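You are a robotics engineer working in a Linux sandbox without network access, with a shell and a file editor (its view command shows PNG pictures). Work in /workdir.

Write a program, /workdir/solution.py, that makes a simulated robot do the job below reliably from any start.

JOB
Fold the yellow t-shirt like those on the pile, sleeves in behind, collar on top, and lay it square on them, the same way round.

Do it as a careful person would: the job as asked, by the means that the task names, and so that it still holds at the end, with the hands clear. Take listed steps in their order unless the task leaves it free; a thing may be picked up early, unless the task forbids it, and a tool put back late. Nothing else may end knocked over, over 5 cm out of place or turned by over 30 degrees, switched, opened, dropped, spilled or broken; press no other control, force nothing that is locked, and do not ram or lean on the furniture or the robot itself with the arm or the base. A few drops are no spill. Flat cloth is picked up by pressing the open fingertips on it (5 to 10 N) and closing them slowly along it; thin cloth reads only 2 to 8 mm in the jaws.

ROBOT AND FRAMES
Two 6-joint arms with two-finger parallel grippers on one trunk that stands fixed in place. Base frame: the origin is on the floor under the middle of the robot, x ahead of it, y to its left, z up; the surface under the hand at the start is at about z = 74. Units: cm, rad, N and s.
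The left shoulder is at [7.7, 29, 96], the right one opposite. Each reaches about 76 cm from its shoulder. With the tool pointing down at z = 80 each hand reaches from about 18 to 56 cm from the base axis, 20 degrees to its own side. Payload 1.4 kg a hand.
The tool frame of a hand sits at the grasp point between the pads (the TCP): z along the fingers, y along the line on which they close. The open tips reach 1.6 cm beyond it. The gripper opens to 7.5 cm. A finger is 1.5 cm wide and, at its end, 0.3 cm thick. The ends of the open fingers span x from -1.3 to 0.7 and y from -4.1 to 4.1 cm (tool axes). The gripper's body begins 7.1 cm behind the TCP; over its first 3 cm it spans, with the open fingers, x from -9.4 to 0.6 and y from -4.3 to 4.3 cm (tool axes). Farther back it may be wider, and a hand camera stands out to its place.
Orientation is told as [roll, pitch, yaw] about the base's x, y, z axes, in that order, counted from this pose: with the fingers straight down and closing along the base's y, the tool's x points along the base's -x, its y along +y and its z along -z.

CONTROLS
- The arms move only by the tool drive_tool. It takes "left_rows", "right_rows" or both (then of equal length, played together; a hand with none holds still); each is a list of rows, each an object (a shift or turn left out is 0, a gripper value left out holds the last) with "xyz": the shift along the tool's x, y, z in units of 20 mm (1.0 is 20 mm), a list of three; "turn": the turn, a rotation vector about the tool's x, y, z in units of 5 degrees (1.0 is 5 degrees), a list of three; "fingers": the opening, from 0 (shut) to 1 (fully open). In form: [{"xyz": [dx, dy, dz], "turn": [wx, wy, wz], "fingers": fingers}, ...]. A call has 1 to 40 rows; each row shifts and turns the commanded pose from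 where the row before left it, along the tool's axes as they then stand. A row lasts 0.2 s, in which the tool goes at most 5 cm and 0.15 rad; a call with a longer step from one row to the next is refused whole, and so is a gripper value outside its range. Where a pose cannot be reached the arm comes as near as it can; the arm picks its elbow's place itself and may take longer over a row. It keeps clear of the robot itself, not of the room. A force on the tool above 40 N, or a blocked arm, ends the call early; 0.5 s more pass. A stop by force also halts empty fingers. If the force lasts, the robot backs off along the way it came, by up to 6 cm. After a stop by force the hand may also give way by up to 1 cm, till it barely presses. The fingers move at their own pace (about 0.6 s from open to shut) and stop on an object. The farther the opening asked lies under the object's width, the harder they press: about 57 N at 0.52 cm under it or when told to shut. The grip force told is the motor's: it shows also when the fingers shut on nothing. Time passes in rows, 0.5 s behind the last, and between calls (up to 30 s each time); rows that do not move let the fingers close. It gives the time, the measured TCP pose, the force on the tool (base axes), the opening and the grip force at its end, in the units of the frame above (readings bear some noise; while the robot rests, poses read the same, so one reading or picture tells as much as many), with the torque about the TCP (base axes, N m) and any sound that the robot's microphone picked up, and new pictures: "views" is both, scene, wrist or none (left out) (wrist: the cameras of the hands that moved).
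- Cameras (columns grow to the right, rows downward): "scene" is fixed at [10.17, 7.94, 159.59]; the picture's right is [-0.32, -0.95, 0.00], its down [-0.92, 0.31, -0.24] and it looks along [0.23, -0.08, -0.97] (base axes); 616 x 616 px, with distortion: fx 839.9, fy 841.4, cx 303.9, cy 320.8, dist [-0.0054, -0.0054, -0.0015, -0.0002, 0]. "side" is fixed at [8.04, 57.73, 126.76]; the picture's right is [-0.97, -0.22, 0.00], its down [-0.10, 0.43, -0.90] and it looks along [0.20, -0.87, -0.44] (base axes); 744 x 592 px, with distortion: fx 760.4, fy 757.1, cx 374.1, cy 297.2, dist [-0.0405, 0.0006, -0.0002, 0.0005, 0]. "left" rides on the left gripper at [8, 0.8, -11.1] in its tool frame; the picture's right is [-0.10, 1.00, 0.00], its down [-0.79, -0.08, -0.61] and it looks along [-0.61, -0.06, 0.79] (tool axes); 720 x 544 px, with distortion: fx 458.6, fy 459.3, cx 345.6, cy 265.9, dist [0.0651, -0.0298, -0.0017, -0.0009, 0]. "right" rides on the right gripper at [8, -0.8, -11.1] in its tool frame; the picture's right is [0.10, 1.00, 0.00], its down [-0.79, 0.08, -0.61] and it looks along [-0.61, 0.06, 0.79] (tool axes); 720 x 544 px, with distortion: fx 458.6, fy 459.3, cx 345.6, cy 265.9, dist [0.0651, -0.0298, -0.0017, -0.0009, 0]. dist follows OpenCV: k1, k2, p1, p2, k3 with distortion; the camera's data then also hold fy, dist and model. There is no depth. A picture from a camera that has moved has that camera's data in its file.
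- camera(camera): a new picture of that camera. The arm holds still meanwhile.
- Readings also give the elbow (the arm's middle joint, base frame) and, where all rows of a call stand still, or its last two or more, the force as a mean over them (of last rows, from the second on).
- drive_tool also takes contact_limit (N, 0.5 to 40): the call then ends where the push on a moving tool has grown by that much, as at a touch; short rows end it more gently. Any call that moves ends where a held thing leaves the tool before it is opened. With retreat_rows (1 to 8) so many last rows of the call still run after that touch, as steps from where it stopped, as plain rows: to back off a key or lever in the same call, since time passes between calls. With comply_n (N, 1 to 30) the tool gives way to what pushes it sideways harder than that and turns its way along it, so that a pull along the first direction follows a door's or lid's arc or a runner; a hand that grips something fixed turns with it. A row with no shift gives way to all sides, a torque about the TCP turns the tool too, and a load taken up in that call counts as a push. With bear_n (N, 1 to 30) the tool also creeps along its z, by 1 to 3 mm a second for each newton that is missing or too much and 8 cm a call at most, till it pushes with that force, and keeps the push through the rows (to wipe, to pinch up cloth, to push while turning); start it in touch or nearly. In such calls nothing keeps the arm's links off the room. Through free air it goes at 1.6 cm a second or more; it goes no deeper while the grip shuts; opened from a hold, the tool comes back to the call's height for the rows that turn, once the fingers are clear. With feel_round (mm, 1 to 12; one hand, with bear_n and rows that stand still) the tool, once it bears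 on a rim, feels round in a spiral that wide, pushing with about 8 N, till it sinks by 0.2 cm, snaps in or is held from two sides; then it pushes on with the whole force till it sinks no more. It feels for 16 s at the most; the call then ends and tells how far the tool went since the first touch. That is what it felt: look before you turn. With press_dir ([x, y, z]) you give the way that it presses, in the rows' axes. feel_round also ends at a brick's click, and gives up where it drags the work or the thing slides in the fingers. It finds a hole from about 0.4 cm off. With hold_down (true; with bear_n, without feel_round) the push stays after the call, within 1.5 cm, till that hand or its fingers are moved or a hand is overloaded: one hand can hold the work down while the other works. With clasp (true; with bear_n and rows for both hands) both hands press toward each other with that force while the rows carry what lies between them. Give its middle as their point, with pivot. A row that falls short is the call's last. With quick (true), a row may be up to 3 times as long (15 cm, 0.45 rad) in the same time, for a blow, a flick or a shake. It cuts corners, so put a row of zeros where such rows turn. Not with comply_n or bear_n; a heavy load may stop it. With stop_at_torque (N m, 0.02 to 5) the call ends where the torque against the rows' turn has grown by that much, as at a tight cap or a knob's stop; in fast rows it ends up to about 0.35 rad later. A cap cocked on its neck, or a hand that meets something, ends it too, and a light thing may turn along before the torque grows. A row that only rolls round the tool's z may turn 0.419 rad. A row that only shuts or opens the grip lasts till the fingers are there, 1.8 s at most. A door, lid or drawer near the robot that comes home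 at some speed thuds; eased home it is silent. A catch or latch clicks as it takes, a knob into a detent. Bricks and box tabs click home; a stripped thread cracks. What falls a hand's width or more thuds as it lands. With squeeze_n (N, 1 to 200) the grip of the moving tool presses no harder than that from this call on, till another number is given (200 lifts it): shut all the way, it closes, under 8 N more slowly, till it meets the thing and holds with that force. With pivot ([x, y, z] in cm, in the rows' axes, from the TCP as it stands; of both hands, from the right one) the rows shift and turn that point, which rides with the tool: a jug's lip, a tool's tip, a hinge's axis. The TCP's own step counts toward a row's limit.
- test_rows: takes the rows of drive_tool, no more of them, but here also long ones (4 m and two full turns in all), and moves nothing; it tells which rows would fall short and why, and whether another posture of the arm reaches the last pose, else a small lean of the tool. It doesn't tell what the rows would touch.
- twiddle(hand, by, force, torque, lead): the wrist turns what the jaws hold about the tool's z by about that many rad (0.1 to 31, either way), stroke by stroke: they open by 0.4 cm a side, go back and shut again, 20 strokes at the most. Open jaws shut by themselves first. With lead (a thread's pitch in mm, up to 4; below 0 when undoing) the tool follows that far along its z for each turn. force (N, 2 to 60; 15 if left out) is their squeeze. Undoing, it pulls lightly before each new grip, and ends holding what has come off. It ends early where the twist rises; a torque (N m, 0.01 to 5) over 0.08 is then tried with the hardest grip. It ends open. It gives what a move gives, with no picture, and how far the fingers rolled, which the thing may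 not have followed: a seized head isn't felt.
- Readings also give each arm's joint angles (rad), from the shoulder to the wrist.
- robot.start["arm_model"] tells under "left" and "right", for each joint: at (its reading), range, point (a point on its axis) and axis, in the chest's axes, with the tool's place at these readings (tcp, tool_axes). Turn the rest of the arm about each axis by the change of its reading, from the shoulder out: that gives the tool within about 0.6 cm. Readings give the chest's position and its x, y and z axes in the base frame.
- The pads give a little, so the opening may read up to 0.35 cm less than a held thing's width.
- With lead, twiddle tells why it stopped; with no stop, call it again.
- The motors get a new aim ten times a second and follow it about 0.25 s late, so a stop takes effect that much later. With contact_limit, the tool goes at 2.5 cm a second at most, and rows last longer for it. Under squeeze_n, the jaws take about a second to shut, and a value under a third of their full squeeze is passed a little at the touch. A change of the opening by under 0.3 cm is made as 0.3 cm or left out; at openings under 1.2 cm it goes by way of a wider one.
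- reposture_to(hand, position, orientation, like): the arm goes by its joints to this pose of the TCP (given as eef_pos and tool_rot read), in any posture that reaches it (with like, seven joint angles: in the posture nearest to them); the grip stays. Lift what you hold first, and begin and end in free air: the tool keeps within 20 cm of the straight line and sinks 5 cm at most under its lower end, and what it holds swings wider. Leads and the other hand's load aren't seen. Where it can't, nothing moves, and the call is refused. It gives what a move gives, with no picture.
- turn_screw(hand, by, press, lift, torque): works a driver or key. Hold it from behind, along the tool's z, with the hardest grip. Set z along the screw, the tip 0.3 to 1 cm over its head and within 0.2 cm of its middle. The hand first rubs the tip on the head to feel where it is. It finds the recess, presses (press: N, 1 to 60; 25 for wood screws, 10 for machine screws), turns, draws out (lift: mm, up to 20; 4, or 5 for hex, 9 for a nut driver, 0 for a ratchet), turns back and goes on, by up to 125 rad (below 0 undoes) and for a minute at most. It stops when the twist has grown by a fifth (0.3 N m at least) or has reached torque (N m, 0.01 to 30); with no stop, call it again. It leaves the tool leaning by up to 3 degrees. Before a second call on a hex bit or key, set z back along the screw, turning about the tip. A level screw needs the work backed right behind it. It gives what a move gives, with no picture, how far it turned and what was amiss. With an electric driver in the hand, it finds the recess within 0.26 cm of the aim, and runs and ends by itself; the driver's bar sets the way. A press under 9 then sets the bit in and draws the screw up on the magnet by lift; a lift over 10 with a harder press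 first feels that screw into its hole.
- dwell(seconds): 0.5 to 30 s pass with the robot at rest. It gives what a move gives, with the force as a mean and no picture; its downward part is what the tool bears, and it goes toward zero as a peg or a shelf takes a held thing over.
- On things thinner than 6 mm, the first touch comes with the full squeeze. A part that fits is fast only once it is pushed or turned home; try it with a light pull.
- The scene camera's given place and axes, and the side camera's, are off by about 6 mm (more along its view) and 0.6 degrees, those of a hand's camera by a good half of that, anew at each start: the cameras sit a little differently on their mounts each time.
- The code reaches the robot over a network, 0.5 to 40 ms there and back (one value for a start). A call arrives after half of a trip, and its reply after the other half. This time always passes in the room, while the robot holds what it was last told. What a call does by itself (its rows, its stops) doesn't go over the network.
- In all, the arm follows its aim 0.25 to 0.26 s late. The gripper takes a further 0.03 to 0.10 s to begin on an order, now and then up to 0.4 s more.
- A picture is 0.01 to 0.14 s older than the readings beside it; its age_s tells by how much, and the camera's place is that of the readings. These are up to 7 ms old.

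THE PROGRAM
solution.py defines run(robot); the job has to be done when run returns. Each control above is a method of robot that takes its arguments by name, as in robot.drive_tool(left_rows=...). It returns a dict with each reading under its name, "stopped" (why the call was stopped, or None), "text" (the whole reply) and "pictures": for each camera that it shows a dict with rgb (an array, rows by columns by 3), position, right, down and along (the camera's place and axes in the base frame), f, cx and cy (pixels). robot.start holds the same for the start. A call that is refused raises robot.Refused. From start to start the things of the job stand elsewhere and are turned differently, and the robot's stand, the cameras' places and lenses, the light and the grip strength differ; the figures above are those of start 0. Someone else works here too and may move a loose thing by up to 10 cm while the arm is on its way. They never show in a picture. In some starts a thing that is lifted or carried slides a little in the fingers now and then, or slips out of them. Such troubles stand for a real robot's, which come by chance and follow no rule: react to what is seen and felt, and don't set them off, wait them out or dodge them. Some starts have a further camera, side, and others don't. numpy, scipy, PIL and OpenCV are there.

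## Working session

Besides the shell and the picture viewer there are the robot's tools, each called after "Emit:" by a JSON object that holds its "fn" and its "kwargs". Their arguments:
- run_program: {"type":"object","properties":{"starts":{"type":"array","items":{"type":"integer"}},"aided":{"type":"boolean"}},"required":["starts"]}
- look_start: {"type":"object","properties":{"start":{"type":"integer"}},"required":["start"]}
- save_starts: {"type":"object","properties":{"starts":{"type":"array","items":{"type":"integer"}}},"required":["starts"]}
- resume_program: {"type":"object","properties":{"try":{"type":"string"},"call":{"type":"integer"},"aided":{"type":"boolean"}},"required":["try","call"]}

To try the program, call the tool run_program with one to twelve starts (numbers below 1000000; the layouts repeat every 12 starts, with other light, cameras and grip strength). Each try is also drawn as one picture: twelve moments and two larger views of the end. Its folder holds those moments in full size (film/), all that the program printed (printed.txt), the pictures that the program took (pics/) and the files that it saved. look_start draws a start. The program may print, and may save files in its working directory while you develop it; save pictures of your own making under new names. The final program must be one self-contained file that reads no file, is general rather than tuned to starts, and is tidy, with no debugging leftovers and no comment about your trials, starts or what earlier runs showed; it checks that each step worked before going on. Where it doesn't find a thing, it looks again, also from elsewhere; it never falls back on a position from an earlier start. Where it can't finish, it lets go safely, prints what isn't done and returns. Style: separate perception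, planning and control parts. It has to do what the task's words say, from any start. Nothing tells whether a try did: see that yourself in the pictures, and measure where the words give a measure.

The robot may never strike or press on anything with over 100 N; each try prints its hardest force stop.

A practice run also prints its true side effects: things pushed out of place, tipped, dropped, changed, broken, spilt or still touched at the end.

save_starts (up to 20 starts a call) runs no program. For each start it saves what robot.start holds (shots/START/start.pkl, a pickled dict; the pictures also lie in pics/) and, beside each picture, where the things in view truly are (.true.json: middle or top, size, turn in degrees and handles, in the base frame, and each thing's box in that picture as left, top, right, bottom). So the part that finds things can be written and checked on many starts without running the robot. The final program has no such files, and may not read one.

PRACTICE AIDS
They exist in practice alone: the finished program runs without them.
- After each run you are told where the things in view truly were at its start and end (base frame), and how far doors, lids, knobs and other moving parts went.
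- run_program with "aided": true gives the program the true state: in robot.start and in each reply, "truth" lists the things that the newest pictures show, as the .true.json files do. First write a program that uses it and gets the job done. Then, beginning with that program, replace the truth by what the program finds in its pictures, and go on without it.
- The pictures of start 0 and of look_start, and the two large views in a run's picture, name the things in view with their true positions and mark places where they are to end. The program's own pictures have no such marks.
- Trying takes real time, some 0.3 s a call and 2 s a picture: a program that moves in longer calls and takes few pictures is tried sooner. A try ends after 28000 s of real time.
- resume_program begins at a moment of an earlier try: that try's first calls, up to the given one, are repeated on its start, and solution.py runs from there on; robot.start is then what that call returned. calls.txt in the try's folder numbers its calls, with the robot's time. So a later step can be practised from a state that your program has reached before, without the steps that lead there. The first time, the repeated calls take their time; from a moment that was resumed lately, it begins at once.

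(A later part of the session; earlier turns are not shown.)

```bash
cd /workdir; cat src/c3_pile.py src/d_motion.py
```

```text
# ======================================================================================
# Perception: folded shirts
# ======================================================================================

@dataclass
class Packet(Frame):
    """The rectangle round a folded shirt, headed from its middle to its collar; height is that of its outline."""
    size: np.ndarray
    height: float
    filled: float = 1.0      # the share of the rectangle that the cloth covers
    stray: float = 0.0       # how far cloth sticks out of it

    @classmethod
    def around(cls, top, turn):
        """The tightest rectangle round the cloth, headed about that way."""
        def box(angle):
            frame = Frame(top.centre, angle)
            edge = frame.to_local(top.edge)
            low, high = np.percentile(edge, [3, 97], axis=0)
            return cls(frame.to_table((low + high) / 2), angle, high - low, top.height,
                       top.area / np.prod(high - low), np.maximum(edge - high, low - edge).max())
        return max(map(box, turn + np.radians(np.arange(-45, 45))), key=lambda packet: packet.filled)

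    def corners(self, margin=0.0):
        return self.to_table((self.size / 2 + margin) * np.array([(1, 1), (1, -1), (-1, -1), (-1, 1)]))


def find_patch(views, colour, height, allowed):
    """Roughly where most views show that colour, among the allowed cells of the room; None where they do not."""
    grid, votes = Room.GRID, 0
    for view in views:
        steep = unit(view.position - above(grid.points(), height))[..., 2] > 0.4
        votes = votes + (ndimage.binary_opening(view.from_above(grid, height)[0] == colour) & steep & allowed)
    patch = largest_part(votes > 0.25 * votes.max())
    return grid.place(np.argwhere(patch).mean(0)) if grid.area(patch) > 30 else None


def top_of_stack(views, colour, near):
    """The top view of a folded shirt at an unknown height: that at which views from several sides agree."""
    coarse = Grid.around(near, 22, 0.3)

    def discord(height):
        classes = np.array([view.from_above(coarse, height)[0] for view in views])
        cloth, bare = (classes == colour).any(0), ((classes != colour) & (classes > UNKNOWN)).any(0)
        return (cloth & bare).sum() / (cloth.sum() + 1)

    heights = np.arange(1.0, 14.0, 0.5)
    top = TopView(Grid.around(near, 24, 0.15), heights[np.argmin([discord(height) for height in heights])], colour)
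    for view in views:
        top.add(view)
    return top.finish()


def collar_evidence(top, packet):
    """How much darker than the rest the seams make the place where that packet would have its collar."""
    local = packet.to_local(top.points)
    inner = top.grid.read(top.depth, top.points) > 1.0
    neck = length(local - [packet.size[0] / 2 - 1, 0]) < 5.5
    seams = np.minimum(top.grid.read(top.pattern, top.points), 0) ** 2
    return seams[inner & neck].mean() / (seams[inner & ~neck].mean() + 1e-6)


def pile_in(top):
    """The pile's top shirt, headed to its collar."""
    square = Packet.around(top, 0.0)
    return max((Packet.around(top, square.turn + quarter * np.pi / 2) for quarter in range(4)),
               key=lambda packet: collar_evidence(top, packet))


# ======================================================================================
# Planning: arm motions
# ======================================================================================

@dataclass
class Goal:
    """Where the fingertips are to go. The tool's axes are given, or left to the planner."""
    tip: np.ndarray
    axes: np.ndarray = None
    yaw: float = None        # yaw and lean are wished for, where axes is not given
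    lean: np.ndarray = None
    fingers: float = None


@dataclass
class Pinch:
    """A hold on the cloth's edge: one finger stands on the cloth at place, the other sweeps the edge toward it."""
    place: np.ndarray
    outward: np.ndarray
    opening: float = 3.8
    height: float = 0.3
    strictness: float = 10.0     # the cost of closing askew to outward
    twist: float = 0.0           # how far the wrist will have to turn while it holds

    @property
    def middle(self):
        return self.place + self.outward * self.opening / 2


class MotionPlanner:
    """Chooses the tool's orientation along given fingertip paths, clear of joint stops, robot and room."""

    PLINTH = np.array([16.6, 44.0, 88.0])     # front, side and top of the beam that bears the arms
    NODE_SPACING = 6.0
    ROW_TURN = 0.135
    POSTURES = np.radians(np.array([(yaw, out, across) for yaw in range(-105, 106, 15)
                                    for out in range(-36, 101, 8) for across in (-28, -14, 0, 14, 28)], float))

    PINCHES = np.radians(np.array([(side + skew, lean) for side in (-90, 90) for skew in range(-60, 61, 10)
                                   for lean in range(-60, 61, 6)], float))
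    CAMERA = np.array([8.0, 0.0, -12.7])      # from the fingertips, in tool axes
    SIGHT = np.array([-0.37, 0.0, 0.93])      # through the middle of the picture's free half

    def __init__(self, arms, room):
        self.arms, self.room = arms, room
        steps = (self.POSTURES[:, None] - self.POSTURES[None]).astype(np.float32)
        self.change = (steps ** 2).sum(-1)
        self.caution = 0.0       # cm added to the margins, where the robot refuses a path

    def strain(self, hand, joints, spare, reserve):
        """How far (about cm) an arm comes too near its joints' stops and its full reach."""
        gaps = 20 * (self.arms[hand].joint_room(joints) - 0.07), spare - reserve
        return sum(np.maximum(self.caution - gap, 0) for gap in gaps)

    def violation(self, hand, tip, axes, reserve=0.8):
        """How far (about cm) poses go beyond what is safe; 0 where they are fine.

        The robot judges its own limits by the joints as read; the room meets the arm where it truly is."""
        arm, radius = self.arms[hand], ArmModel.RADII[ArmModel.HAND]
        joints, spare = arm.solve(tip - arm.offset, axes)
        balls = arm.balls(joints - arm.errors)[..., ArmModel.HAND, :]
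        body = arm.balls(joints)[..., ArmModel.BODY, :] + arm.offset
        beyond = np.abs(balls) - self.PLINTH
        beyond[..., 0] = balls[..., 0] - self.PLINTH[0]
        plinth = box_distance(beyond) - radius
        column, other_column = (np.hypot(self.arms[each].distance(balls), np.maximum(balls[..., 2] - 108, 0)) - radius
                                for each in (hand, OTHER[hand]))
        pole = length(balls[..., :2]) - radius
        ground = body[..., 2] - ArmModel.RADII[ArmModel.BODY] - self.room.height(body)
        gaps = plinth.min(-1) - 2.0, column.min(-1) - 10.0, other_column.min(-1) - 8.0, pole.min(-1) - 8.0
        return (self.strain(hand, joints - arm.errors, spare, reserve) + np.maximum(2.0 - ground.min(-1), 0)
                + sum(np.maximum(self.caution - gap, 0) for gap in gaps) + np.maximum(1.0 - self.room.off_pile(tip), 0))

    def crowding(self, balls, other_balls):
        """Like violation, for the gap between the arms, for every pair of poses; a wide gap is liked best."""
        radii, gap = ArmModel.RADII + 1.3 * (ArmModel.BALLS[:, 0] < 6), np.inf
        for mine, others in zip(balls, other_balls):
            gaps = cdist(mine.reshape(-1, 3), others.reshape(-1, 3)).reshape(mine.shape[:-1] + (-1, len(radii)))
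            gap = np.minimum(gap, (gaps - radii - radii[:, None, None]).min((-1, -3)) - self.caution)
        return np.maximum(3.5 - gap, 0) + 0.004 * np.clip(9.5 - gap, 0, 6) ** 2

    def balls(self, hand, tip, axes):
        """The arm's balls: first where they truly are, then where the robot takes them to be."""
        arm = self.arms[hand]
        joints = arm.solve(tip - arm.offset, axes)[0]
        return np.array([arm.balls(joints) + arm.offset, arm.balls(joints - arm.errors)])

    def posture_of(self, hand, tip, axes):
        bearing = self.arms[hand].bearing(tip)
        yaw, lean = yaw_and_lean(axes)
        return np.array([wrap(yaw - bearing), lean @ direction(bearing), lean @ left_of(direction(bearing))])

    def axes_of(self, hand, tip, postures):
        bearing = self.arms[hand].bearing(tip)
        out = direction(bearing)
        return tool_axes(bearing + postures[..., 0], postures[..., 1:2] * out + postures[..., 2:3] * left_of(out))

    def viewpoint(self, hand, target, distance, posture, other_pose):
        """A safe pose, near that posture, from which the hand's camera sees target beside the fingers."""
        axes = self.axes_of(hand, target, self.POSTURES)
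        stretch = np.array([0.8, 1.0, 1.25, 1.55])[:, None]
        tips = target - axes @ self.CAMERA - distance * stretch[..., None] * (axes @ self.SIGHT)
        axes = np.broadcast_to(axes, tips.shape + (3,))
        cost = ((self.POSTURES - posture) ** 2 @ [0.4, 1, 1] + 2 * (stretch - 1) ** 2
                + 5 * np.maximum(TABLE_Z + TRAVEL - tips[..., 2], 0)
                + 5 * self.violation(hand, tips, axes)
                + 5 * self.crowding(self.balls(hand, tips, axes), self.balls(OTHER[hand], *other_pose))[..., 0])
        best = np.unravel_index(cost.argmin(), cost.shape)
        return Goal(tips[best], axes[best], fingers=1.0)

    def pinch_postures(self, hand, pinch):
        """Axes with both fingertips level, and how awkward each is."""
        turn, lean = self.PINCHES.T
        yaw = turn + heading(pinch.outward)
        roll = wrap(yaw - self.arms[hand].bearing(pinch.middle))
        cost = (0.04 * roll ** 2 + 0.04 * (roll + pinch.twist) ** 2 + 4 * np.maximum(np.abs(roll + pinch.twist) - 1.8, 0) ** 2
                + lean ** 2 + pinch.strictness * np.cos(turn) ** 2)
        return tool_axes(yaw, lean[:, None] * direction(yaw)), cost

    def pinch_options(self, hand, pinch):
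        """The best axes for a pinch, their cost and their balls."""
        tip = above(pinch.middle, pinch.height)
        axes, cost = self.pinch_postures(hand, pinch)
        balls = self.balls(hand, tip, axes)
        fingers = self.room.off_pile(balls[0, :, ArmModel.FINGERS]) - ArmModel.RADII[ArmModel.FINGERS]
        cost += 5 * (self.violation(hand, tip, axes, reserve=2.0) + np.maximum(1.0 - fingers.min(-1), 0))
        order = cost.argsort()[:80]
        return axes[order], cost[order], balls[:, order]

    def pinch_axes(self, pinches):
        """Tool axes for pinches (hand: Pinch) that are made together, and the cost of that choice."""
        options = {hand: self.pinch_options(hand, pinch) for hand, pinch in pinches.items()}
        if len(options) == 1:
            (hand, (axes, cost, _)), = options.items()
            return {hand: axes[0]}, cost[0]
        (left, left_cost, left_balls), (right, right_cost, right_balls) = (options[hand] for hand in HANDS)
        cost = left_cost[:, None] + right_cost + 5 * self.crowding(left_balls, right_balls)
        i, j = np.unravel_index(cost.argmin(), cost.shape)
        return {"left": left[i], "right": right[j]}, cost[i, j]

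    def orient(self, hand, nodes, other_balls):
        """Axes for each node, by dynamic programming over a grid of postures."""
        options, back, total = [], [], np.zeros(1)
        for i, node in enumerate(nodes):
            if node.axes is None:
                postures = self.POSTURES
                axes = self.axes_of(hand, node.tip, postures)
                cost = postures ** 2 @ [0.05, 0.25, 0.5]
                if node.yaw is not None:
                    cost += 0.8 * wrap(postures[:, 0] + self.arms[hand].bearing(node.tip) - node.yaw) ** 2
                if node.lean is not None:
                    cost += 2.0 * ((axes[:, :2, 2] - unit(node.lean) * math.sin(length(node.lean))) ** 2).sum(-1)
                alone = self.violation(hand, node.tip, axes)
                cost += 5 * alone
                if other_balls is not None:
                    near = alone < alone.min() + 1.0
                    cost[near] += 5 * self.crowding(self.balls(hand, node.tip, axes[near]), other_balls[:, i])[:, 0]
                    cost[~near] += 50
            else:
                postures, axes, cost = self.posture_of(hand, node.tip, node.axes)[None], node.axes[None], 0.0
            if options:
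                before = options[-1][0]
                change = self.change if len(before) == len(postures) > 1 else \
                    ((postures[:, None] - before[None]) ** 2).sum(-1)
                through = 4 * change + total.astype(np.float32)
                back.append(through.argmin(1))
                total = through.min(1) + cost
            options.append((postures, axes))
        picks = [int(total.argmin())]
        for step in reversed(back):
            picks.append(step[picks[-1]])
        return np.array([axes[pick] for (_, axes), pick in zip(options, reversed(picks))])

    def worst(self, paths):
        """The worst violation along both arms' paths (hand: tips, axes), which run in step."""
        crowding = np.diagonal(self.crowding(*(self.balls(hand, *paths[hand]) for hand in HANDS)))
        violation = crowding + sum(self.violation(hand, *paths[hand]) for hand in HANDS)
        easing = violation <= np.minimum.accumulate(violation) + 0.05      # the way out of a tight spot
        return violation[~easing].max(initial=violation[-1])

    def plan(self, poses, goals, speed):
        """Tracks from poses (hand: tip, axes) through goals (hand: list of Goal), both hands in step.

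        A track holds a tip, axes and fingers for each row. Returns the tracks and the worst violation."""
        nodes, ends = {hand: [Goal(*poses[hand])] for hand in goals}, []
        for leg in zip(*goals.values()):
            count = max(length(goal.tip - nodes[hand][-1].tip) for hand, goal in zip(goals, leg))
            count = max(1, math.ceil(count / (self.NODE_SPACING - self.caution)))
            for hand, goal in zip(goals, leg):
                last = nodes[hand][-1]
                steady = last.axes is not None and goal.axes is not None and np.abs(last.axes - goal.axes).max() < 0.1
                nodes[hand] += [Goal(last.tip + (goal.tip - last.tip) * i / count, goal.axes if steady else None,
                                     goal.yaw, goal.lean) for i in range(1, count)] + [goal]
            ends.append(len(nodes[hand]) - 1)

        def still(count):
            return {hand: [np.repeat(part[None], count, 0) for part in poses[hand]] for hand in HANDS if hand not in goals}

        paths = still(ends[-1] + 1)
        for hand in list(goals) * len(goals):
            if hand not in paths or self.worst(paths) > 0.05:
                other = self.balls(OTHER[hand], *paths[OTHER[hand]]) if OTHER[hand] in paths else None
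                paths[hand] = np.array([node.tip for node in nodes[hand]], float), self.orient(hand, nodes[hand], other)
        tracks = self.timed({hand: paths[hand] for hand in goals}, goals, ends, speed)
        rows = {hand: [np.array(part) for part in zip(poses[hand], *(row[:2] for row in track))]
                for hand, track in tracks.items()}
        return tracks, self.worst({**still(len(tracks[hand]) + 1), **rows})

    def timed(self, paths, goals, ends, speed):
        """Cuts paths into rows of at most speed cm, with a row's end at each goal."""
        turns = {hand: rotation_vector(np.swapaxes(axes[:-1], 1, 2) @ axes[1:]) for hand, (_, axes) in paths.items()}
        spans = np.max([np.maximum(length(np.diff(tips, axis=0)) / speed, length(turns[hand]) / self.ROW_TURN)
                        for hand, (tips, _) in paths.items()], 0)
        clock = np.r_[0, np.cumsum(spans + 1e-6)]
        tracks = {hand: [] for hand in paths}
        for leg, (first, last) in enumerate(zip([0] + ends, ends)):
            moments = np.linspace(clock[first], clock[last], math.ceil(clock[last] - clock[first]) + 1)[1:]
            for place in np.interp(moments, clock, np.arange(len(clock))):
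                node = min(int(place), last - 1)
                part = place - node
                for hand, (tips, axes) in paths.items():
                    tracks[hand].append((tips[node] * (1 - part) + tips[node + 1] * part,
                                         axes[node] @ rotation(turns[hand][node] * part), goals[hand][leg].fingers))
        return tracks
```

```bash
cd /workdir; cat src/e_tasks.py
```

```text
# ======================================================================================
# Planning: where to take the shirt
# ======================================================================================

FLAP_LINE = 8.3      # the shirt's sides are folded in this far from its middle
AWKWARD = 5.0        # pinches that cost more are not tried


def tip_pinch(top, toward):
    """A pinch of the cloth's farthest point that way."""
    tip = top.outline[(top.outline @ toward).argmax()]
    outward = unit(tip - top.points[length(top.points - tip) < 3.5].mean(0))
    return Pinch(tip - 3.2 * outward, outward, 4.2, 1.0, strictness=3.0)


def edge_at(top, point, outward):
    """Where a line through point leaves the cloth."""
    line = point + np.arange(-5, 5, 0.1)[:, None] * outward
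    inside = top.grid.sample(top.depth, line) > 0
    return line[np.flatnonzero(inside)[-1]] if inside.any() else point


def corner_near(top, point, outward):
    """The point of the outline near that one which stands out farthest."""
    away = length(top.outline - point)
    near = away < max(5.0, away.min() + 1)
    return top.outline[near][(top.outline[near] @ outward - 0.15 * away[near]).argmax()]


@dataclass
class Spot:
    """A place to pinch on an edge or at a corner, in the frame of the shirt; the pinch takes in so deep a bite."""
    point: tuple
    outward: tuple
    find: callable = edge_at
    bite: float = 2.2
    strictness: float = 3.0

    def on(self, side):
        return replace(self, point=np.multiply(self.point, (1, side)), outward=unit(self.outward) * (1, side))

    def pair(self):
        return self.on(1), self.on(-1)

    @property
    def held(self):
        return self.point - self.bite * self.outward

    def pinch(self, top, place, **options):
        """The pinch on the cloth as it is seen; place tells where points of the shirt lie on the table."""
        outward = unit(place(self.point - 0.5 * self.outward) - place(self.point - 1.5 * self.outward))
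        edge = self.find(top, place(self.point), outward)
        return Pinch(edge - self.bite * outward, outward, self.bite + 1.3, strictness=self.strictness, **options)


SHOULDER = Spot((14.6, 12.5), (0.87, 0.49), strictness=2.0)
HEM_CORNER = Spot(Shirt.HEM, (-1, 1), corner_near)
CUFF_CORNER = Spot(Shirt.CUFF, (0.16, 1), corner_near)
SLEEVE = Spot((6.0, 21.0), (0, 1), corner_near, 2.2, 6.0)
SIDE_AT_HEM = Spot((-13.0, 14.1), (0, 1), edge_at, 2.0, 6.0)
STRIP_HEM = Spot((-19.0, FLAP_LINE), (-0.82, 0.57), corner_near, 3.2, 6.0)
PACKET_END = Spot((17.3, 5.8), (1, 0), edge_at, 3.8, 6.0)


@dataclass
class Grasp:
    """Pinches (hand: Pinch) that are made together."""
    pinches: dict
    cost: float = 0.0

    @property
    def gap(self):
        return length(self.pinches["left"].place - self.pinches["right"].place) if len(self.pinches) > 1 else 0.0

    @property
    def frame(self):
        """From between the hands, headed so that the left one is on the left."""
        places = [self.pinches[hand].place for hand in HANDS if hand in self.pinches]
        return Frame(np.mean(places, 0), wrap(heading(places[0] - places[-1]) - np.pi / 2))


def cheapest(options):
    return min(options, key=lambda option: option.cost, default=Grasp({}, np.inf))


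@dataclass
class Hang:
    """A way to hang the shirt by two spots, the left hand's first. The spots are told with the shirt face up."""
    name: str
    spots: tuple
    detour: float        # the more lays have to follow it, the greater

    @classmethod
    def all(cls):
        """Hung by the shoulders and laid down, the shirt is ready for folding, if its front was toward the hands."""
        hangs = []
        for side in (1, -1):
            sideways = HEM_CORNER.on(side), CUFF_CORNER.on(side)
            hangs += [cls("shoulders", SHOULDER.pair()[::side], 0.0 if side > 0 else 7.0),
                      cls("hem", HEM_CORNER.pair()[::side], 2.0 if side > 0 else 7.0),
                      cls("side", sideways, 3.5), cls("side", sideways[::-1], 3.5)]
        return hangs

    @property
    def width(self):
        return length(self.spots[0].held - self.spots[1].held)

    def laid(self, points):
        """Where points of the shirt come to lie along the lane."""
        left, right = (spot.held for spot in self.spots)
        frame = Frame((left + right) / 2, heading(left - right) - np.pi / 2)
        return frame.to_local(points) * (np.sign(frame.to_local((0, 0))[0]), 1)

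    def lay(self):
        cover = self.laid(Shirt.EDGE[::4])
        depth = cover[:, 0].max()
        following = (SHOULDER,) if self.detour else (SLEEVE, SIDE_AT_HEM, STRIP_HEM, PACKET_END)
        pairs = [[(*self.laid(spot.point - 0.5 * spot.outward), heading(self.laid(spot.point) - self.laid(spot.held)))
                  for spot in each.pair()] for each in following]
        return Lay(((depth + 1, depth + 5), (depth + 5, depth + 3), (3, 4), (0, 1.2)), cover, [pairs], self.width + 7)


class Grasps:
    """Chooses pinches and the hands that make them."""

    def __init__(self, planner):
        self.planner = planner

    def rated(self, pinches, end_turn=None):
        """With end_turn, the pair of hands will turn to that heading while they hold."""
        grasp = Grasp(pinches)
        if end_turn is not None:
            twist = wrap(end_turn - grasp.frame.turn)
            grasp.pinches = {hand: replace(pinch, twist=twist) for hand, pinch in pinches.items()}
        grasp.cost = self.planner.pinch_axes(grasp.pinches)[1]
        return grasp

    def either_hand(self, pinch):
        return cheapest([self.rated({hand: pinch}) for hand in HANDS])

    def either_way(self, pinches, end_turn=None):
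        return cheapest([self.rated(dict(zip(HANDS, pinches[::order])), end_turn) for order in (1, -1)])

    def tip(self, top, away_from, hand_costs):
        """One hand at a point of the bundle that lies far from that place."""
        pinches = [tip_pinch(top, toward) for toward in direction(np.radians(np.arange(0, 360, 30)))]
        pinches.sort(key=lambda pinch: -length(pinch.place - away_from))
        options = []
        for pinch in pinches:
            shortfall = length(pinches[0].place - away_from) - length(pinch.place - away_from)
            for hand in HANDS:
                options.append(self.rated({hand: pinch}))
                options[-1].cost += hand_costs[hand] + 0.5 * shortfall
            if cheapest(options).cost < 2.0 + min(hand_costs.values()):
                break
        return cheapest(options)

    def ends(self, top, axis):
        return self.either_way([tip_pinch(top, -axis), tip_pinch(top, axis)], 0.0)

    def hangs(self, top, layout):
        """Each way to hang the shirt by spots that lie open, with its grasp."""
        face = layout.face(top)
        for hang in Hang.all():
            spots = [spot.on(face) for spot in hang.spots]
            if all(layout.exposed(spot.point) for spot in spots):
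                grasp = self.rated({hand: spot.pinch(top, layout.place) for hand, spot in zip(HANDS, spots)}, 0.0)
                if grasp.cost < AWKWARD and abs(grasp.frame.turn) < 2.1:
                    yield hang, grasp


# ======================================================================================
# Planning: where to lay the shirt
# ======================================================================================

@dataclass
class Lay:
    """A way to lay hanging cloth down along a lane, drawing it toward the lane's origin."""
    path: tuple          # of the hands: so far ahead, so high
    cover: np.ndarray    # points round where the cloth comes to lie
    sequels: list        # each lists pairs of pinches that may follow: so far ahead, so far left, closing along that heading
    widest: float = 0.0  # so far the hands may draw apart
    turns: tuple = tuple(range(-60, 61, 10))


def rectangle(near, far, half_width):
    return resample(np.array([(near, half_width), (far, half_width), (far, -half_width), (near, -half_width)]), 28)


BY_ONE_TIP = Lay(((44, 46), (3, 4), (0, 1.5)), rectangle(-3, 42, 10),
                 [[((-1, 0, 0), (39, 0, 0))], [((39, 0, 0), (-1, 0, 0))]], turns=tuple(range(-90, 91, 10)))
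BY_BOTH_ENDS = Lay(((30, 36), (34, 29), (3, 4), (0, 1.2)), rectangle(-3, 28, 26), [[((24, 12, 0.6), (24, -12, -0.6))]], 50.0)


class Sites:
    """Finds places where the shirt lies on bare table and the hands reach what they take next."""

    RADII = np.arange(12.0, 92.0, 2.0)
    CLOSINGS = np.radians(np.arange(0, 180, 15))
    HEIGHTS = np.arange(1.0, 54.0, 4.0)

    def __init__(self, planner):
        self.planner, self.room = planner, planner.room
        arm = planner.arms["left"]
        places = arm.base[:2] + self.RADII[:, None] * [1, 0]

        def least(tips, axes, cost, reserve=2.5):
            return (cost + 5 * planner.strain("left", *arm.solve(tips[..., None, :], axes), reserve)).min(-1)

        self.pinch_costs = np.array([least(above(places, 0.5), *planner.pinch_postures("left", Pinch(places[0], outward, 0)))
                                     for outward in direction(self.CLOSINGS)])
        leans = np.radians(np.arange(-30, 95, 5))
        axes = tool_axes(0 * leans, leans[:, None] * [1, 0])
        self.carry_costs = np.array([least(above(places, height), axes, 0.15 * leans ** 2, 1.5) for height in self.HEIGHTS])

    def reach_cost(self, hand, places, height=0.5, closing=None):
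        """The cost of having a hand there, or of a pinch there that closes along that heading."""
        arm = self.planner.arms[hand]
        if closing is None:
            table, row = self.carry_costs, np.full(places.shape[:-1], np.abs(self.HEIGHTS - height).argmin())
        else:
            table, row = self.pinch_costs, np.round((closing - arm.bearing(places)) / self.CLOSINGS[1]) % len(self.CLOSINGS)
        column = np.interp(arm.distance(places), self.RADII, np.arange(len(self.RADII)))
        return ndimage.map_coordinates(table, [row, column], order=1) + 2 * np.maximum(NEAREST + 1 - places[..., 0], 0)

    def crowding_cost(self, places):
        """Grows as one hand comes near the line along which the other arm reaches out."""
        aside = np.inf
        for hand in HANDS:
            ray, line = direction(self.planner.arms[hand].bearing(places[hand])), places[OTHER[hand]] - places[hand]
            across, beyond = -SIDE[hand] * (line * left_of(ray)).sum(-1), (line * ray).sum(-1)
            aside = np.minimum(aside, across + np.maximum(beyond, 0) / 2)
        return np.interp(aside, (-20, 2, 8, 18, 24), (20, 6, 1.8, 0.4, 0))

    def pair_cost(self, lanes, pair):
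        """The cost of the left and the right hand's pinches in each lane."""
        places = {hand: lanes.to_table([pinch])[:, 0] for hand, pinch in zip(HANDS, pair)}
        return self.crowding_cost(places) + sum(self.reach_cost(hand, places[hand], closing=lanes.turn[:, 0] + pinch[2])
                                                for hand, pinch in zip(HANDS, pair))

    def cover_cost(self, lanes, cover):
        points = lanes.to_table(np.vstack([cover, (cover[::4] + cover.mean(0)) / 2]))
        return (0.07 * np.maximum(2.0 - self.room.clearance(points), 0) ** 2
                + 0.5 * np.maximum(3.0 - self.room.off_pile(above(points, 0)), 0) ** 2).sum(-1)

    def lane(self, lay, hands, gap):
        """The best lane for that lay, and its cost."""
        origins = Grid((24, -30), (52, 50), 1.5).points().reshape(-1, 1, 2)
        lanes = Frame(np.tile(origins, (len(lay.turns), 1, 1)), np.repeat(np.radians(lay.turns), len(origins))[:, None])
        cost = (self.cover_cost(lanes, lay.cover) + 0.3 * lanes.turn[:, 0] ** 2
                + np.min([sum(self.pair_cost(lanes, pair) for pair in sequel) for sequel in lay.sequels], 0))
        for ahead, height in lay.path[:-2] + lay.path[-1:]:
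            places = {hand: lanes.to_table([(ahead, SIDE[hand] * gap / 2)])[:, 0] for hand in hands}
            cost += sum(self.reach_cost(hand, places[hand], height) for hand in hands)
            if len(hands) > 1:
                cost += 0.5 * self.crowding_cost(places)
        best = cost.argmin()
        return Frame(lanes.origin[best, 0], lanes.turn[best, 0]), cost[best]


# ======================================================================================
# Planning: the folds
# ======================================================================================

@dataclass
class Flap:
    """A part of the shirt's side that one hand folds in, drifting so far toward the collar to spare the cloth a pull."""
    spot: Spot
    line: float      # the fold passes the pinch so far from the shirt's middle
    drift: float

    @classmethod
    def due(cls, top, body):
        """The flaps that are to be folded next: first those at the hem, then the sleeves."""
        cloth, hems, sleeves = body.to_local(top.points), [], []
        for side in (1, -1):
            beyond = cloth[side * cloth[:, 1] > FLAP_LINE + 3.2]
            hem, sleeve = beyond[beyond[:, 0] < -12], beyond[beyond[:, 0] > -2]
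            if len(hem) * top.grid.step ** 2 > 5:
                hems.append(cls(SIDE_AT_HEM.on(side), FLAP_LINE + 0.8, 1.7))
            if len(sleeve) * top.grid.step ** 2 > 10:
                sleeves.append(cls(replace(SLEEVE.on(side), point=sleeve[(side * sleeve[:, 1]).argmax()]), FLAP_LINE - 0.3, 1.0))
        return hems or sleeves

    def path(self, body, pinch):
        """A low arch over the line of the fold."""
        start = body.to_local(pinch.place)
        across = max(2 * (abs(start[1]) - self.line) - 1.0, 3.0)
        peak = 2.6 + 0.3 * across
        way = start + np.outer((0.17, 0.5, 0.87, 1), (self.drift, -np.sign(start[1]) * across))
        return above(body.to_table(way), (0.55 * peak, peak, 0.65 * peak + 0.3, 2.0))


def halving_path(span):
    """Takes the hem over to the shoulders, so far behind."""
    return (-2, 5), (-7, 11), (1 - span / 2, 14.5), (8 - span, 11), (2 - span, 6), (-span, 3)


def raising_path(drop, height):
    """Stands a packet up on its fold, so far ahead of the hands, and lifts the fold to that height."""
    return [(drop * (1 - math.cos(angle)), 1 + drop * math.sin(angle)) for angle in (0.35, 0.75, 1.15, 1.57)] \
        + [(drop, drop + height)]


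def lowering_path(drop, height):
    """Sets a hanging packet's fold down at that height, and lays the packet forward."""
    return [(0, drop + height - 0.5)] + [(drop * math.cos(angle), height + 0.5 + (drop - 1) * math.sin(angle))
                                         for angle in (1.2, 0.85)] + [(0.88 * drop, height + 7), (drop, height + 2.5)]
```

```bash
cd /workdir; cat src/f_control.py src/g_skills.py
```

```text
# ======================================================================================
# Control: the arms
# ======================================================================================

class Arms:
    """Drives the two arms by fingertip poses and keeps track of what they were last told."""

    MAX_ROWS = 40

    def __init__(self, robot, planner, calibration):
        self.robot, self.planner, self.calibration = robot, planner, calibration
        self.reading = dict(robot.start)
        self.sent = {hand: self.read_pose(hand) for hand in HANDS}      # in the robot's own figures
        self.told = {}                                                  # the same, corrected
        self.recalibrate()

    def recalibrate(self, hands=HANDS):
        self.told.update({hand: self.calibration.true_pose(hand, *self.sent[hand]) for hand in hands})

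    def read_pose(self, hand):
        """Fingertip position and tool axes as read."""
        axes = Rotation.from_euler("xyz", self.reading[hand + "_tool_rot"]).as_matrix() @ FINGERS_DOWN
        return np.array(self.reading[hand + "_eef_pos"]) + fingertip(axes), axes

    def pose(self, hand):
        return self.calibration.true_pose(hand, *self.read_pose(hand))

    def tip(self, hand):
        return self.pose(hand)[0]

    def opening(self, hand):
        return self.reading[hand + "_gripper_width"]

    def force(self, hand):
        return np.array(self.reading[hand + "_wrist_force"])

    def rows(self, hand, track):
        """Rows that follow a track, and the pose that they end in as the robot counts."""
        tip, axes = self.sent[hand]
        rows = []
        for *pose, fingers in track:
            next_tip, next_axes = self.calibration.read_pose(hand, *pose)
            shift = axes.T @ ((next_tip - fingertip(next_axes)) - (tip - fingertip(axes)))
            rows.append({"xyz": (shift / 2).round(4).tolist(),
                         "turn": (rotation_vector(axes.T @ next_axes) / math.radians(5)).round(4).tolist()})
            if fingers is not None:
                rows[-1]["fingers"] = float(fingers)
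            tip, axes = next_tip, next_axes
        return rows, (tip, axes)

    def play(self, tracks, **options):
        """Plays tracks (hand: a tip, axes and fingers for each row). Returns whether a touch ended them."""
        count = len(next(iter(tracks.values())))
        for first in range(0, count, self.MAX_ROWS):
            rows = {hand: self.rows(hand, track[first:first + self.MAX_ROWS]) for hand, track in tracks.items()}
            reply = self.robot.drive_tool(**{hand + "_rows": rows[hand][0] for hand in rows}, **options)
            self.reading.update(reply)
            stopped = reply["stopped"] or next((text for key, text in reply.items() if "out of reach" in key), "")
            touched = "contact_limit" in options and "as much as was asked" in stopped
            for hand, (_, end) in rows.items():
                if touched:
                    (tip, axes), way = self.sent[hand], unit(end[0] - self.sent[hand][0])
                    self.sent[hand] = tip + way * (way @ (self.read_pose(hand)[0] - tip)), axes
                else:
                    self.sent[hand] = self.read_pose(hand) if stopped else self.without_drift(hand, *end)
                    if "bear_n" in options:
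                        self.sent[hand][0][2] = self.read_pose(hand)[0][2]
            self.recalibrate(rows)
            trace(self, reply, rows)  # DEV
            if touched:
                return True
            if stopped:
                raise Trouble("a move ended early: " + str(stopped))
        return False

    def without_drift(self, hand, sent_tip, sent_axes):
        """In free air the tool rests near its command; what lies beyond that is an error in our books."""
        if length(self.force(hand)) > 6.0:
            return sent_tip, sent_axes
        tip, axes = self.read_pose(hand)
        shift, turn = tip - sent_tip, rotation_vector(axes @ sent_axes.T)
        return (sent_tip + unit(shift) * max(0.0, length(shift) - 0.7),
                rotation(unit(turn) * max(0.0, length(turn) - 0.035)) @ sent_axes)

    def in_reach(self, tracks):
        count = len(next(iter(tracks.values())))
        picks = np.unique(np.linspace(count - 1, 0, self.MAX_ROWS).round().astype(int))
        rows = {hand + "_rows": self.rows(hand, [track[i] for i in picks])[0] for hand, track in tracks.items()}
        verdict = self.robot.test_rows(**rows)["text"]
        if "fall short" in verdict: log("  TEST", verdict[:200])  # DEV
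        return "fall short" not in verdict

    def move(self, goals, speed=4.0, **options):
        """Moves through goals (hand: Goal or list of them) at so many cm a row; widens the margins where need be."""
        goals = {hand: list(way) if isinstance(way, (list, tuple)) else [way] for hand, way in goals.items()}
        for caution in (0.0, 1.2, 2.5):
            self.planner.caution = caution
            tracks, violation = self.planner.plan(self.told, goals, speed)
            self.planner.caution = 0.0
            if violation > 0.15: log("  violation", round(violation, 2))  # DEV
            if violation < 1.6 + caution and self.in_reach(tracks):
                return self.play(tracks, **options)
        raise Trouble("no safe way for the arms")

    def shift(self, shifts, speed=2.0, fingers=None, **options):
        """Moves hands straight by shifts (hand: vector) without turning them."""
        count = max(1, math.ceil(max(length(np.asarray(shift, float)) for shift in shifts.values()) / speed))
        return self.play({hand: [(self.told[hand][0] + np.asarray(shift) * i / count, self.told[hand][1],
                                  fingers and fingers[hand])
                                 for i in range(1, count + 1)] for hand, shift in shifts.items()}, **options)

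    def settle(self, hands):
        self.shift({hand: np.zeros(3) for hand in hands})

    def view(self, camera):
        reply = self.robot.camera(camera=camera)
        self.reading["truth"] = reply.get("truth", [])  # DEV
        return self.calibration.apply(View(camera, reply["pictures"][camera],
                                           self.read_pose(camera) if camera in HANDS else None))


# ======================================================================================
# Control: looking
# ======================================================================================

class Eyes:
    """Moves the cameras to where they can see, and hands their views to perception."""

    AREA = Grid((8, -62), (92, 76), 0.15)
    STEEP = (0.0, -0.3, 0.0)
    FILL_POSTURES = (STEEP, (1.2, -0.1, 0.25), (-1.2, -0.1, -0.25), STEEP)
    SCAN = (((36, -36), (-0.5, -0.2, 0)), ((58, -12), (0, 0, 0)), ((36, 38), (0.5, -0.2, 0)), ((58, 24), (0, 0, 0)))
    CALIBRATION_POSTURES = ((-1.4, 0.0, 0.3, 42), (-0.7, 0.5, -0.3, 28), (0.0, -0.2, 0.0, 42),
                            (0.7, 0.5, 0.3, 28), (1.4, 0.0, -0.3, 42))

    def __init__(self, arms, room):
        self.arms, self.room, self.planner = arms, room, arms.planner

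    def rise(self, hand):
        tip = self.arms.told[hand][0]
        return Goal(np.r_[tip[:2], max(tip[2], TABLE_Z + TRAVEL)], fingers=1.0)

    def park(self, hands=HANDS):
        """Takes hands aside, out of the scene camera's and each other's way."""
        goals = {hand: Goal(np.array([28.0, 44 * SIDE[hand], TABLE_Z + 26]), yaw=-0.6 * SIDE[hand]) for hand in hands}
        goals = {hand: [self.rise(hand), goal] for hand, goal in goals.items()
                 if length(goal.tip - self.arms.told[hand][0]) > 2}
        if goals:
            self.arms.move(goals)

    def look(self, hand, target, distance=40.0, posture=STEEP):
        self.park([OTHER[hand]])
        goal = self.planner.viewpoint(hand, target, distance, posture, self.arms.told[OTHER[hand]])
        self.arms.move({hand: [self.rise(hand), goal]})
        self.arms.settle([hand])
        return self.arms.view(hand)

    def nearer_hand(self, point):
        return min(HANDS, key=lambda hand: self.planner.arms[hand].distance(point))

    def look_around(self, targets):
        """Views of targets (place, height, distance, posture) that can be had; they add to the map of the room."""
        views = []
        for place, height, distance, posture in targets:
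            try:
                views.append(self.look(self.nearer_hand(place), above(place, height), distance, posture))
            except Trouble:
                log("  skipped a view")  # DEV
                continue
            self.room.add(views[-1])
        self.room.update()
        return views

    def scan_table(self):
        return self.look_around((place, 0, 48, posture) for place, posture in self.SCAN)

    def survey(self, height=0.6):
        """The whole shirt from above."""
        self.park()
        top = TopView(self.AREA, height).add(self.arms.view("scene"))
        if self.AREA.area(top.shirt_mask()) < 20:
            for view in self.scan_table():
                top.add(view)
        for posture in self.FILL_POSTURES:
            spots = top.blind_spots()
            if not spots:
                break
            view = self.look(self.nearer_hand(spots[0]), above(spots[0], 0), posture=posture)
            shift, agreement = top.offset(view, spots[0], 14, 3.0)
            log("  fill", spots[0], shift, round(agreement, 2))  # DEV
            if agreement > 0.2:
                view.position = view.position + np.r_[shift, 0]
            top.add(view)
        top.finish()
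        dump(self.arms, top)  # DEV
        return top

    def survey_stack(self, colour, near):
        """The top shirt of the pile from above."""
        views = self.look_around((near, 5, 48, posture) for posture in self.FILL_POSTURES[:3])
        if not views:
            raise Trouble("there is no view of the pile")
        top = top_of_stack(views, colour, near)
        for posture in self.FILL_POSTURES[:2]:
            for view in self.look_around((spot, top.height, 42, posture) for spot in top.blind_spots()[:1]):
                top.add(view).finish()
        dump(self.arms, top)  # DEV
        return top

    def calibrate(self, centre):
        """Views the shirt from many sides, to learn the cameras' and the joints' errors and the table's extent."""
        self.park()
        views = [self.arms.view("scene")]
        for hand in HANDS:
            for *posture, distance in self.CALIBRATION_POSTURES:
                try:
                    views.append(self.look(hand, above(centre, 2), distance, posture))
                except Trouble:
                    log("  skipped a view")  # DEV
                    continue
        used = self.arms.calibration.fit(views, centre)
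        log("  used", "".join(name[0] for name in used), {k: np.r_[np.degrees(e[:6]), e[6:9]] if len(e) > 6 else np.r_[np.degrees(e[:3]), e[3:]] for k, e in self.arms.calibration.errors.items()})  # DEV
        self.arms.recalibrate()
        self.room.seen[:] = False
        for view in views:
            self.room.add(view)
        self.room.update()
        return views


# ======================================================================================
# Control: handling cloth
# ======================================================================================

class Hands:
    """Takes, carries and lays cloth."""

    HOVER = 4.5
    EMPTY = 0.06         # jaws that read less hold nothing
    FIRM = 0.14          # a hold that reads less would slip

    def __init__(self, arms, eyes):
        self.arms, self.eyes, self.planner = arms, eyes, arms.planner
        self.held = {}       # for each hand that holds cloth, its yaw against the heading of the lane
        self.gap = 0.0       # between the hands

    def aim(self, top, pinches):
        """Brings the hands over their pinches; returns the pinches as close views correct them."""
        axes, cost = self.planner.pinch_axes(pinches)
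        log("  pinch", {h: (p.place, np.degrees(wrap(yaw_and_lean(axes[h])[0] - heading(p.outward) + np.pi / 2) % np.pi + np.pi / 2).round() % 180 - 90, np.degrees(yaw_and_lean(axes[h])[1]).round()) for h, p in pinches.items()}, round(cost, 2))  # DEV
        mark([p.place for p in pinches.values()])  # DEV
        self.eyes.park([hand for hand in HANDS if hand not in pinches])
        self.arms.move({hand: [self.eyes.rise(hand), Goal(above(pinch.middle, TRAVEL), fingers=pinch.opening / JAW),
                               Goal(above(pinch.middle, pinch.height + self.HOVER), axes[hand])]
                        for hand, pinch in pinches.items()})
        self.arms.settle(pinches)
        corrected = {}
        for hand, pinch in pinches.items():
            view = self.arms.view(hand)
            shift, agreement = top.offset(view, pinch.place, 8, 2.5)
            steepness = unit(view.position - above(pinch.place, 0))[2]
            log("  close", hand, shift, round(agreement, 2))  # DEV
            corrected[hand] = replace(pinch, place=pinch.place - shift * steepness ** 3 * np.clip(4 * agreement - 0.8, 0, 1))
        return corrected

    def pinch(self, hand, pinch):
        """From just above the cloth: presses the open fingertips on it and closes them along it."""
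        closing = unit(self.arms.told[hand][1][:2, 1])
        sweep = -closing * np.sign(closing @ pinch.outward) * pinch.opening / 2
        self.arms.shift({hand: above(pinch.place - sweep, pinch.height + 2.2) - self.arms.tip(hand)}, speed=0.8,
                        fingers={hand: pinch.opening / JAW})
        tip, axes = self.arms.told[hand]
        wait = [(tip, axes, None)] * math.ceil(4 + (tip[2] - TABLE_Z) / 0.32)
        shut = [(tip + np.r_[sweep, 0] * part, axes, pinch.opening / JAW * (1 - part)) for part in np.linspace(0.2, 1, 5)]
        self.arms.play({hand: wait + shut}, bear_n=6.0, press_dir=(axes.T @ -UP).tolist())

    def take(self, top, grasp, least=FIRM):
        """Makes the grasp's pinches; one that takes too little is made again, deeper."""
        if grasp.cost > 3 * AWKWARD:
            raise Trouble("no hold on the shirt is within reach")
        for hand, pinch in self.aim(top, grasp.pinches).items():
            self.held[hand] = yaw_and_lean(self.arms.told[hand][1])[0] - grasp.frame.turn
            for attempt in range(3):
                deeper = replace(pinch, place=pinch.place - 0.7 * attempt * pinch.outward, opening=pinch.opening + 0.9 * attempt)
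                self.pinch(hand, deeper)
                if self.arms.opening(hand) >= least:
                    break
                log("  weak", hand, self.arms.opening(hand))  # DEV
                self.open([hand])
                self.arms.shift({hand: 2.5 * UP})
            else:
                self.release()
                raise Missed("a pinch took no hold")
        self.gap = grasp.gap
        log("  HELD", [self.arms.opening(hand) for hand in self.held], round(self.gap, 1))  # DEV

    def move(self, goals, speed):
        self.arms.move(goals, speed)
        if min(self.arms.opening(hand) for hand in self.held) < self.EMPTY:
            raise Trouble("the shirt slipped out of the fingers")

    def carry(self, stations, speed=2.5):
        """Goes through stations (lane, so far ahead, so high), with the hands side by side across each lane."""
        def goal(hand, lane, ahead, height):
            return Goal(above(lane.to_table((ahead, SIDE[hand] * self.gap / 2)), height),
                        yaw=self.held[hand] + lane.turn if len(self.held) > 1 else None)
        self.move({hand: [goal(hand, *station) for station in stations] for hand in self.held}, speed)

    def follow(self, lane, path, speed=2.5):
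        self.carry([(lane, *point) for point in path], speed)

    def stretch(self, widest):
        """Draws the hands apart till the cloth holds them back, then gives a little."""
        while True:
            line = self.arms.told["left"][0] - self.arms.told["right"][0]
            shifts = {hand: 0.6 * SIDE[hand] * unit(line) for hand in HANDS}
            if length(line) > widest or length(line) - length(self.arms.tip("left") - self.arms.tip("right")) > 0.9 \
                    or any(self.planner.violation(hand, tip + shifts[hand], axes, 0.3) > 0.3
                           for hand, (tip, axes) in self.arms.told.items()):
                break
            self.arms.shift(shifts)
        log("  GAP", round(self.gap, 1), round(length(line), 1))  # DEV
        self.gap = length(line) - 1.2

    def lay(self, lay, start, lane):
        """Lifts the held cloth from the frame start, pulls it taut, lays it along the lane and lets go."""
        ahead, height = lay.path[0]
        far_end = Frame(lane.to_table((ahead, 0)), lane.turn)
        self.carry([(start.toward(far_end, part), 0, rise * height)
                    for part, rise in ((0, 0.15), (0.25, 0.55), (0.6, 0.9), (1, 1))], 3.5)
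        if len(self.held) > 1:
            self.stretch(lay.widest)
        self.follow(lane, lay.path[1:], 3.0)
        self.release(away_from=lane.to_table(lay.cover.mean(0)))

    def turn_over(self, path, start):
        """Takes one hand along a path, with the fingers pointing back to where they took hold, and lets go."""
        (hand,) = self.held
        yaw = yaw_and_lean(self.arms.told[hand][1])[0]
        self.move({hand: [Goal(tip, yaw=yaw, lean=0.6 * unit(start - path[-1, :2])) for tip in path]}, 2.0)
        self.release(away_from=start)

    def open(self, hands):
        self.arms.shift({hand: np.zeros(3) for hand in hands},
                        fingers={hand: max(2.5, self.arms.opening(hand)) / JAW for hand in hands})

    def release(self, hands=HANDS, away_from=None):
        """Lets go. The open fingers then sweep away from that place, which smooths the pinched edge."""
        hands = [hand for hand in hands if self.held.pop(hand, None) is not None]
        if not hands:
            return
        self.open(hands)
        goals = {}
        for hand in hands:
            tip, axes = self.arms.told[hand]
            end = tip + 0.4 * UP
            if away_from is not None:
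                end[:2] += 3.5 * unit(tip[:2] - away_from)
                end[0] = max(end[0], min(tip[0], NEAREST))
            yaw, lean = yaw_and_lean(axes)
            goals[hand] = [Goal(end, yaw=yaw, lean=lean), Goal(end + 6 * UP, yaw=yaw)]
        self.arms.move(goals, 1.5)
```

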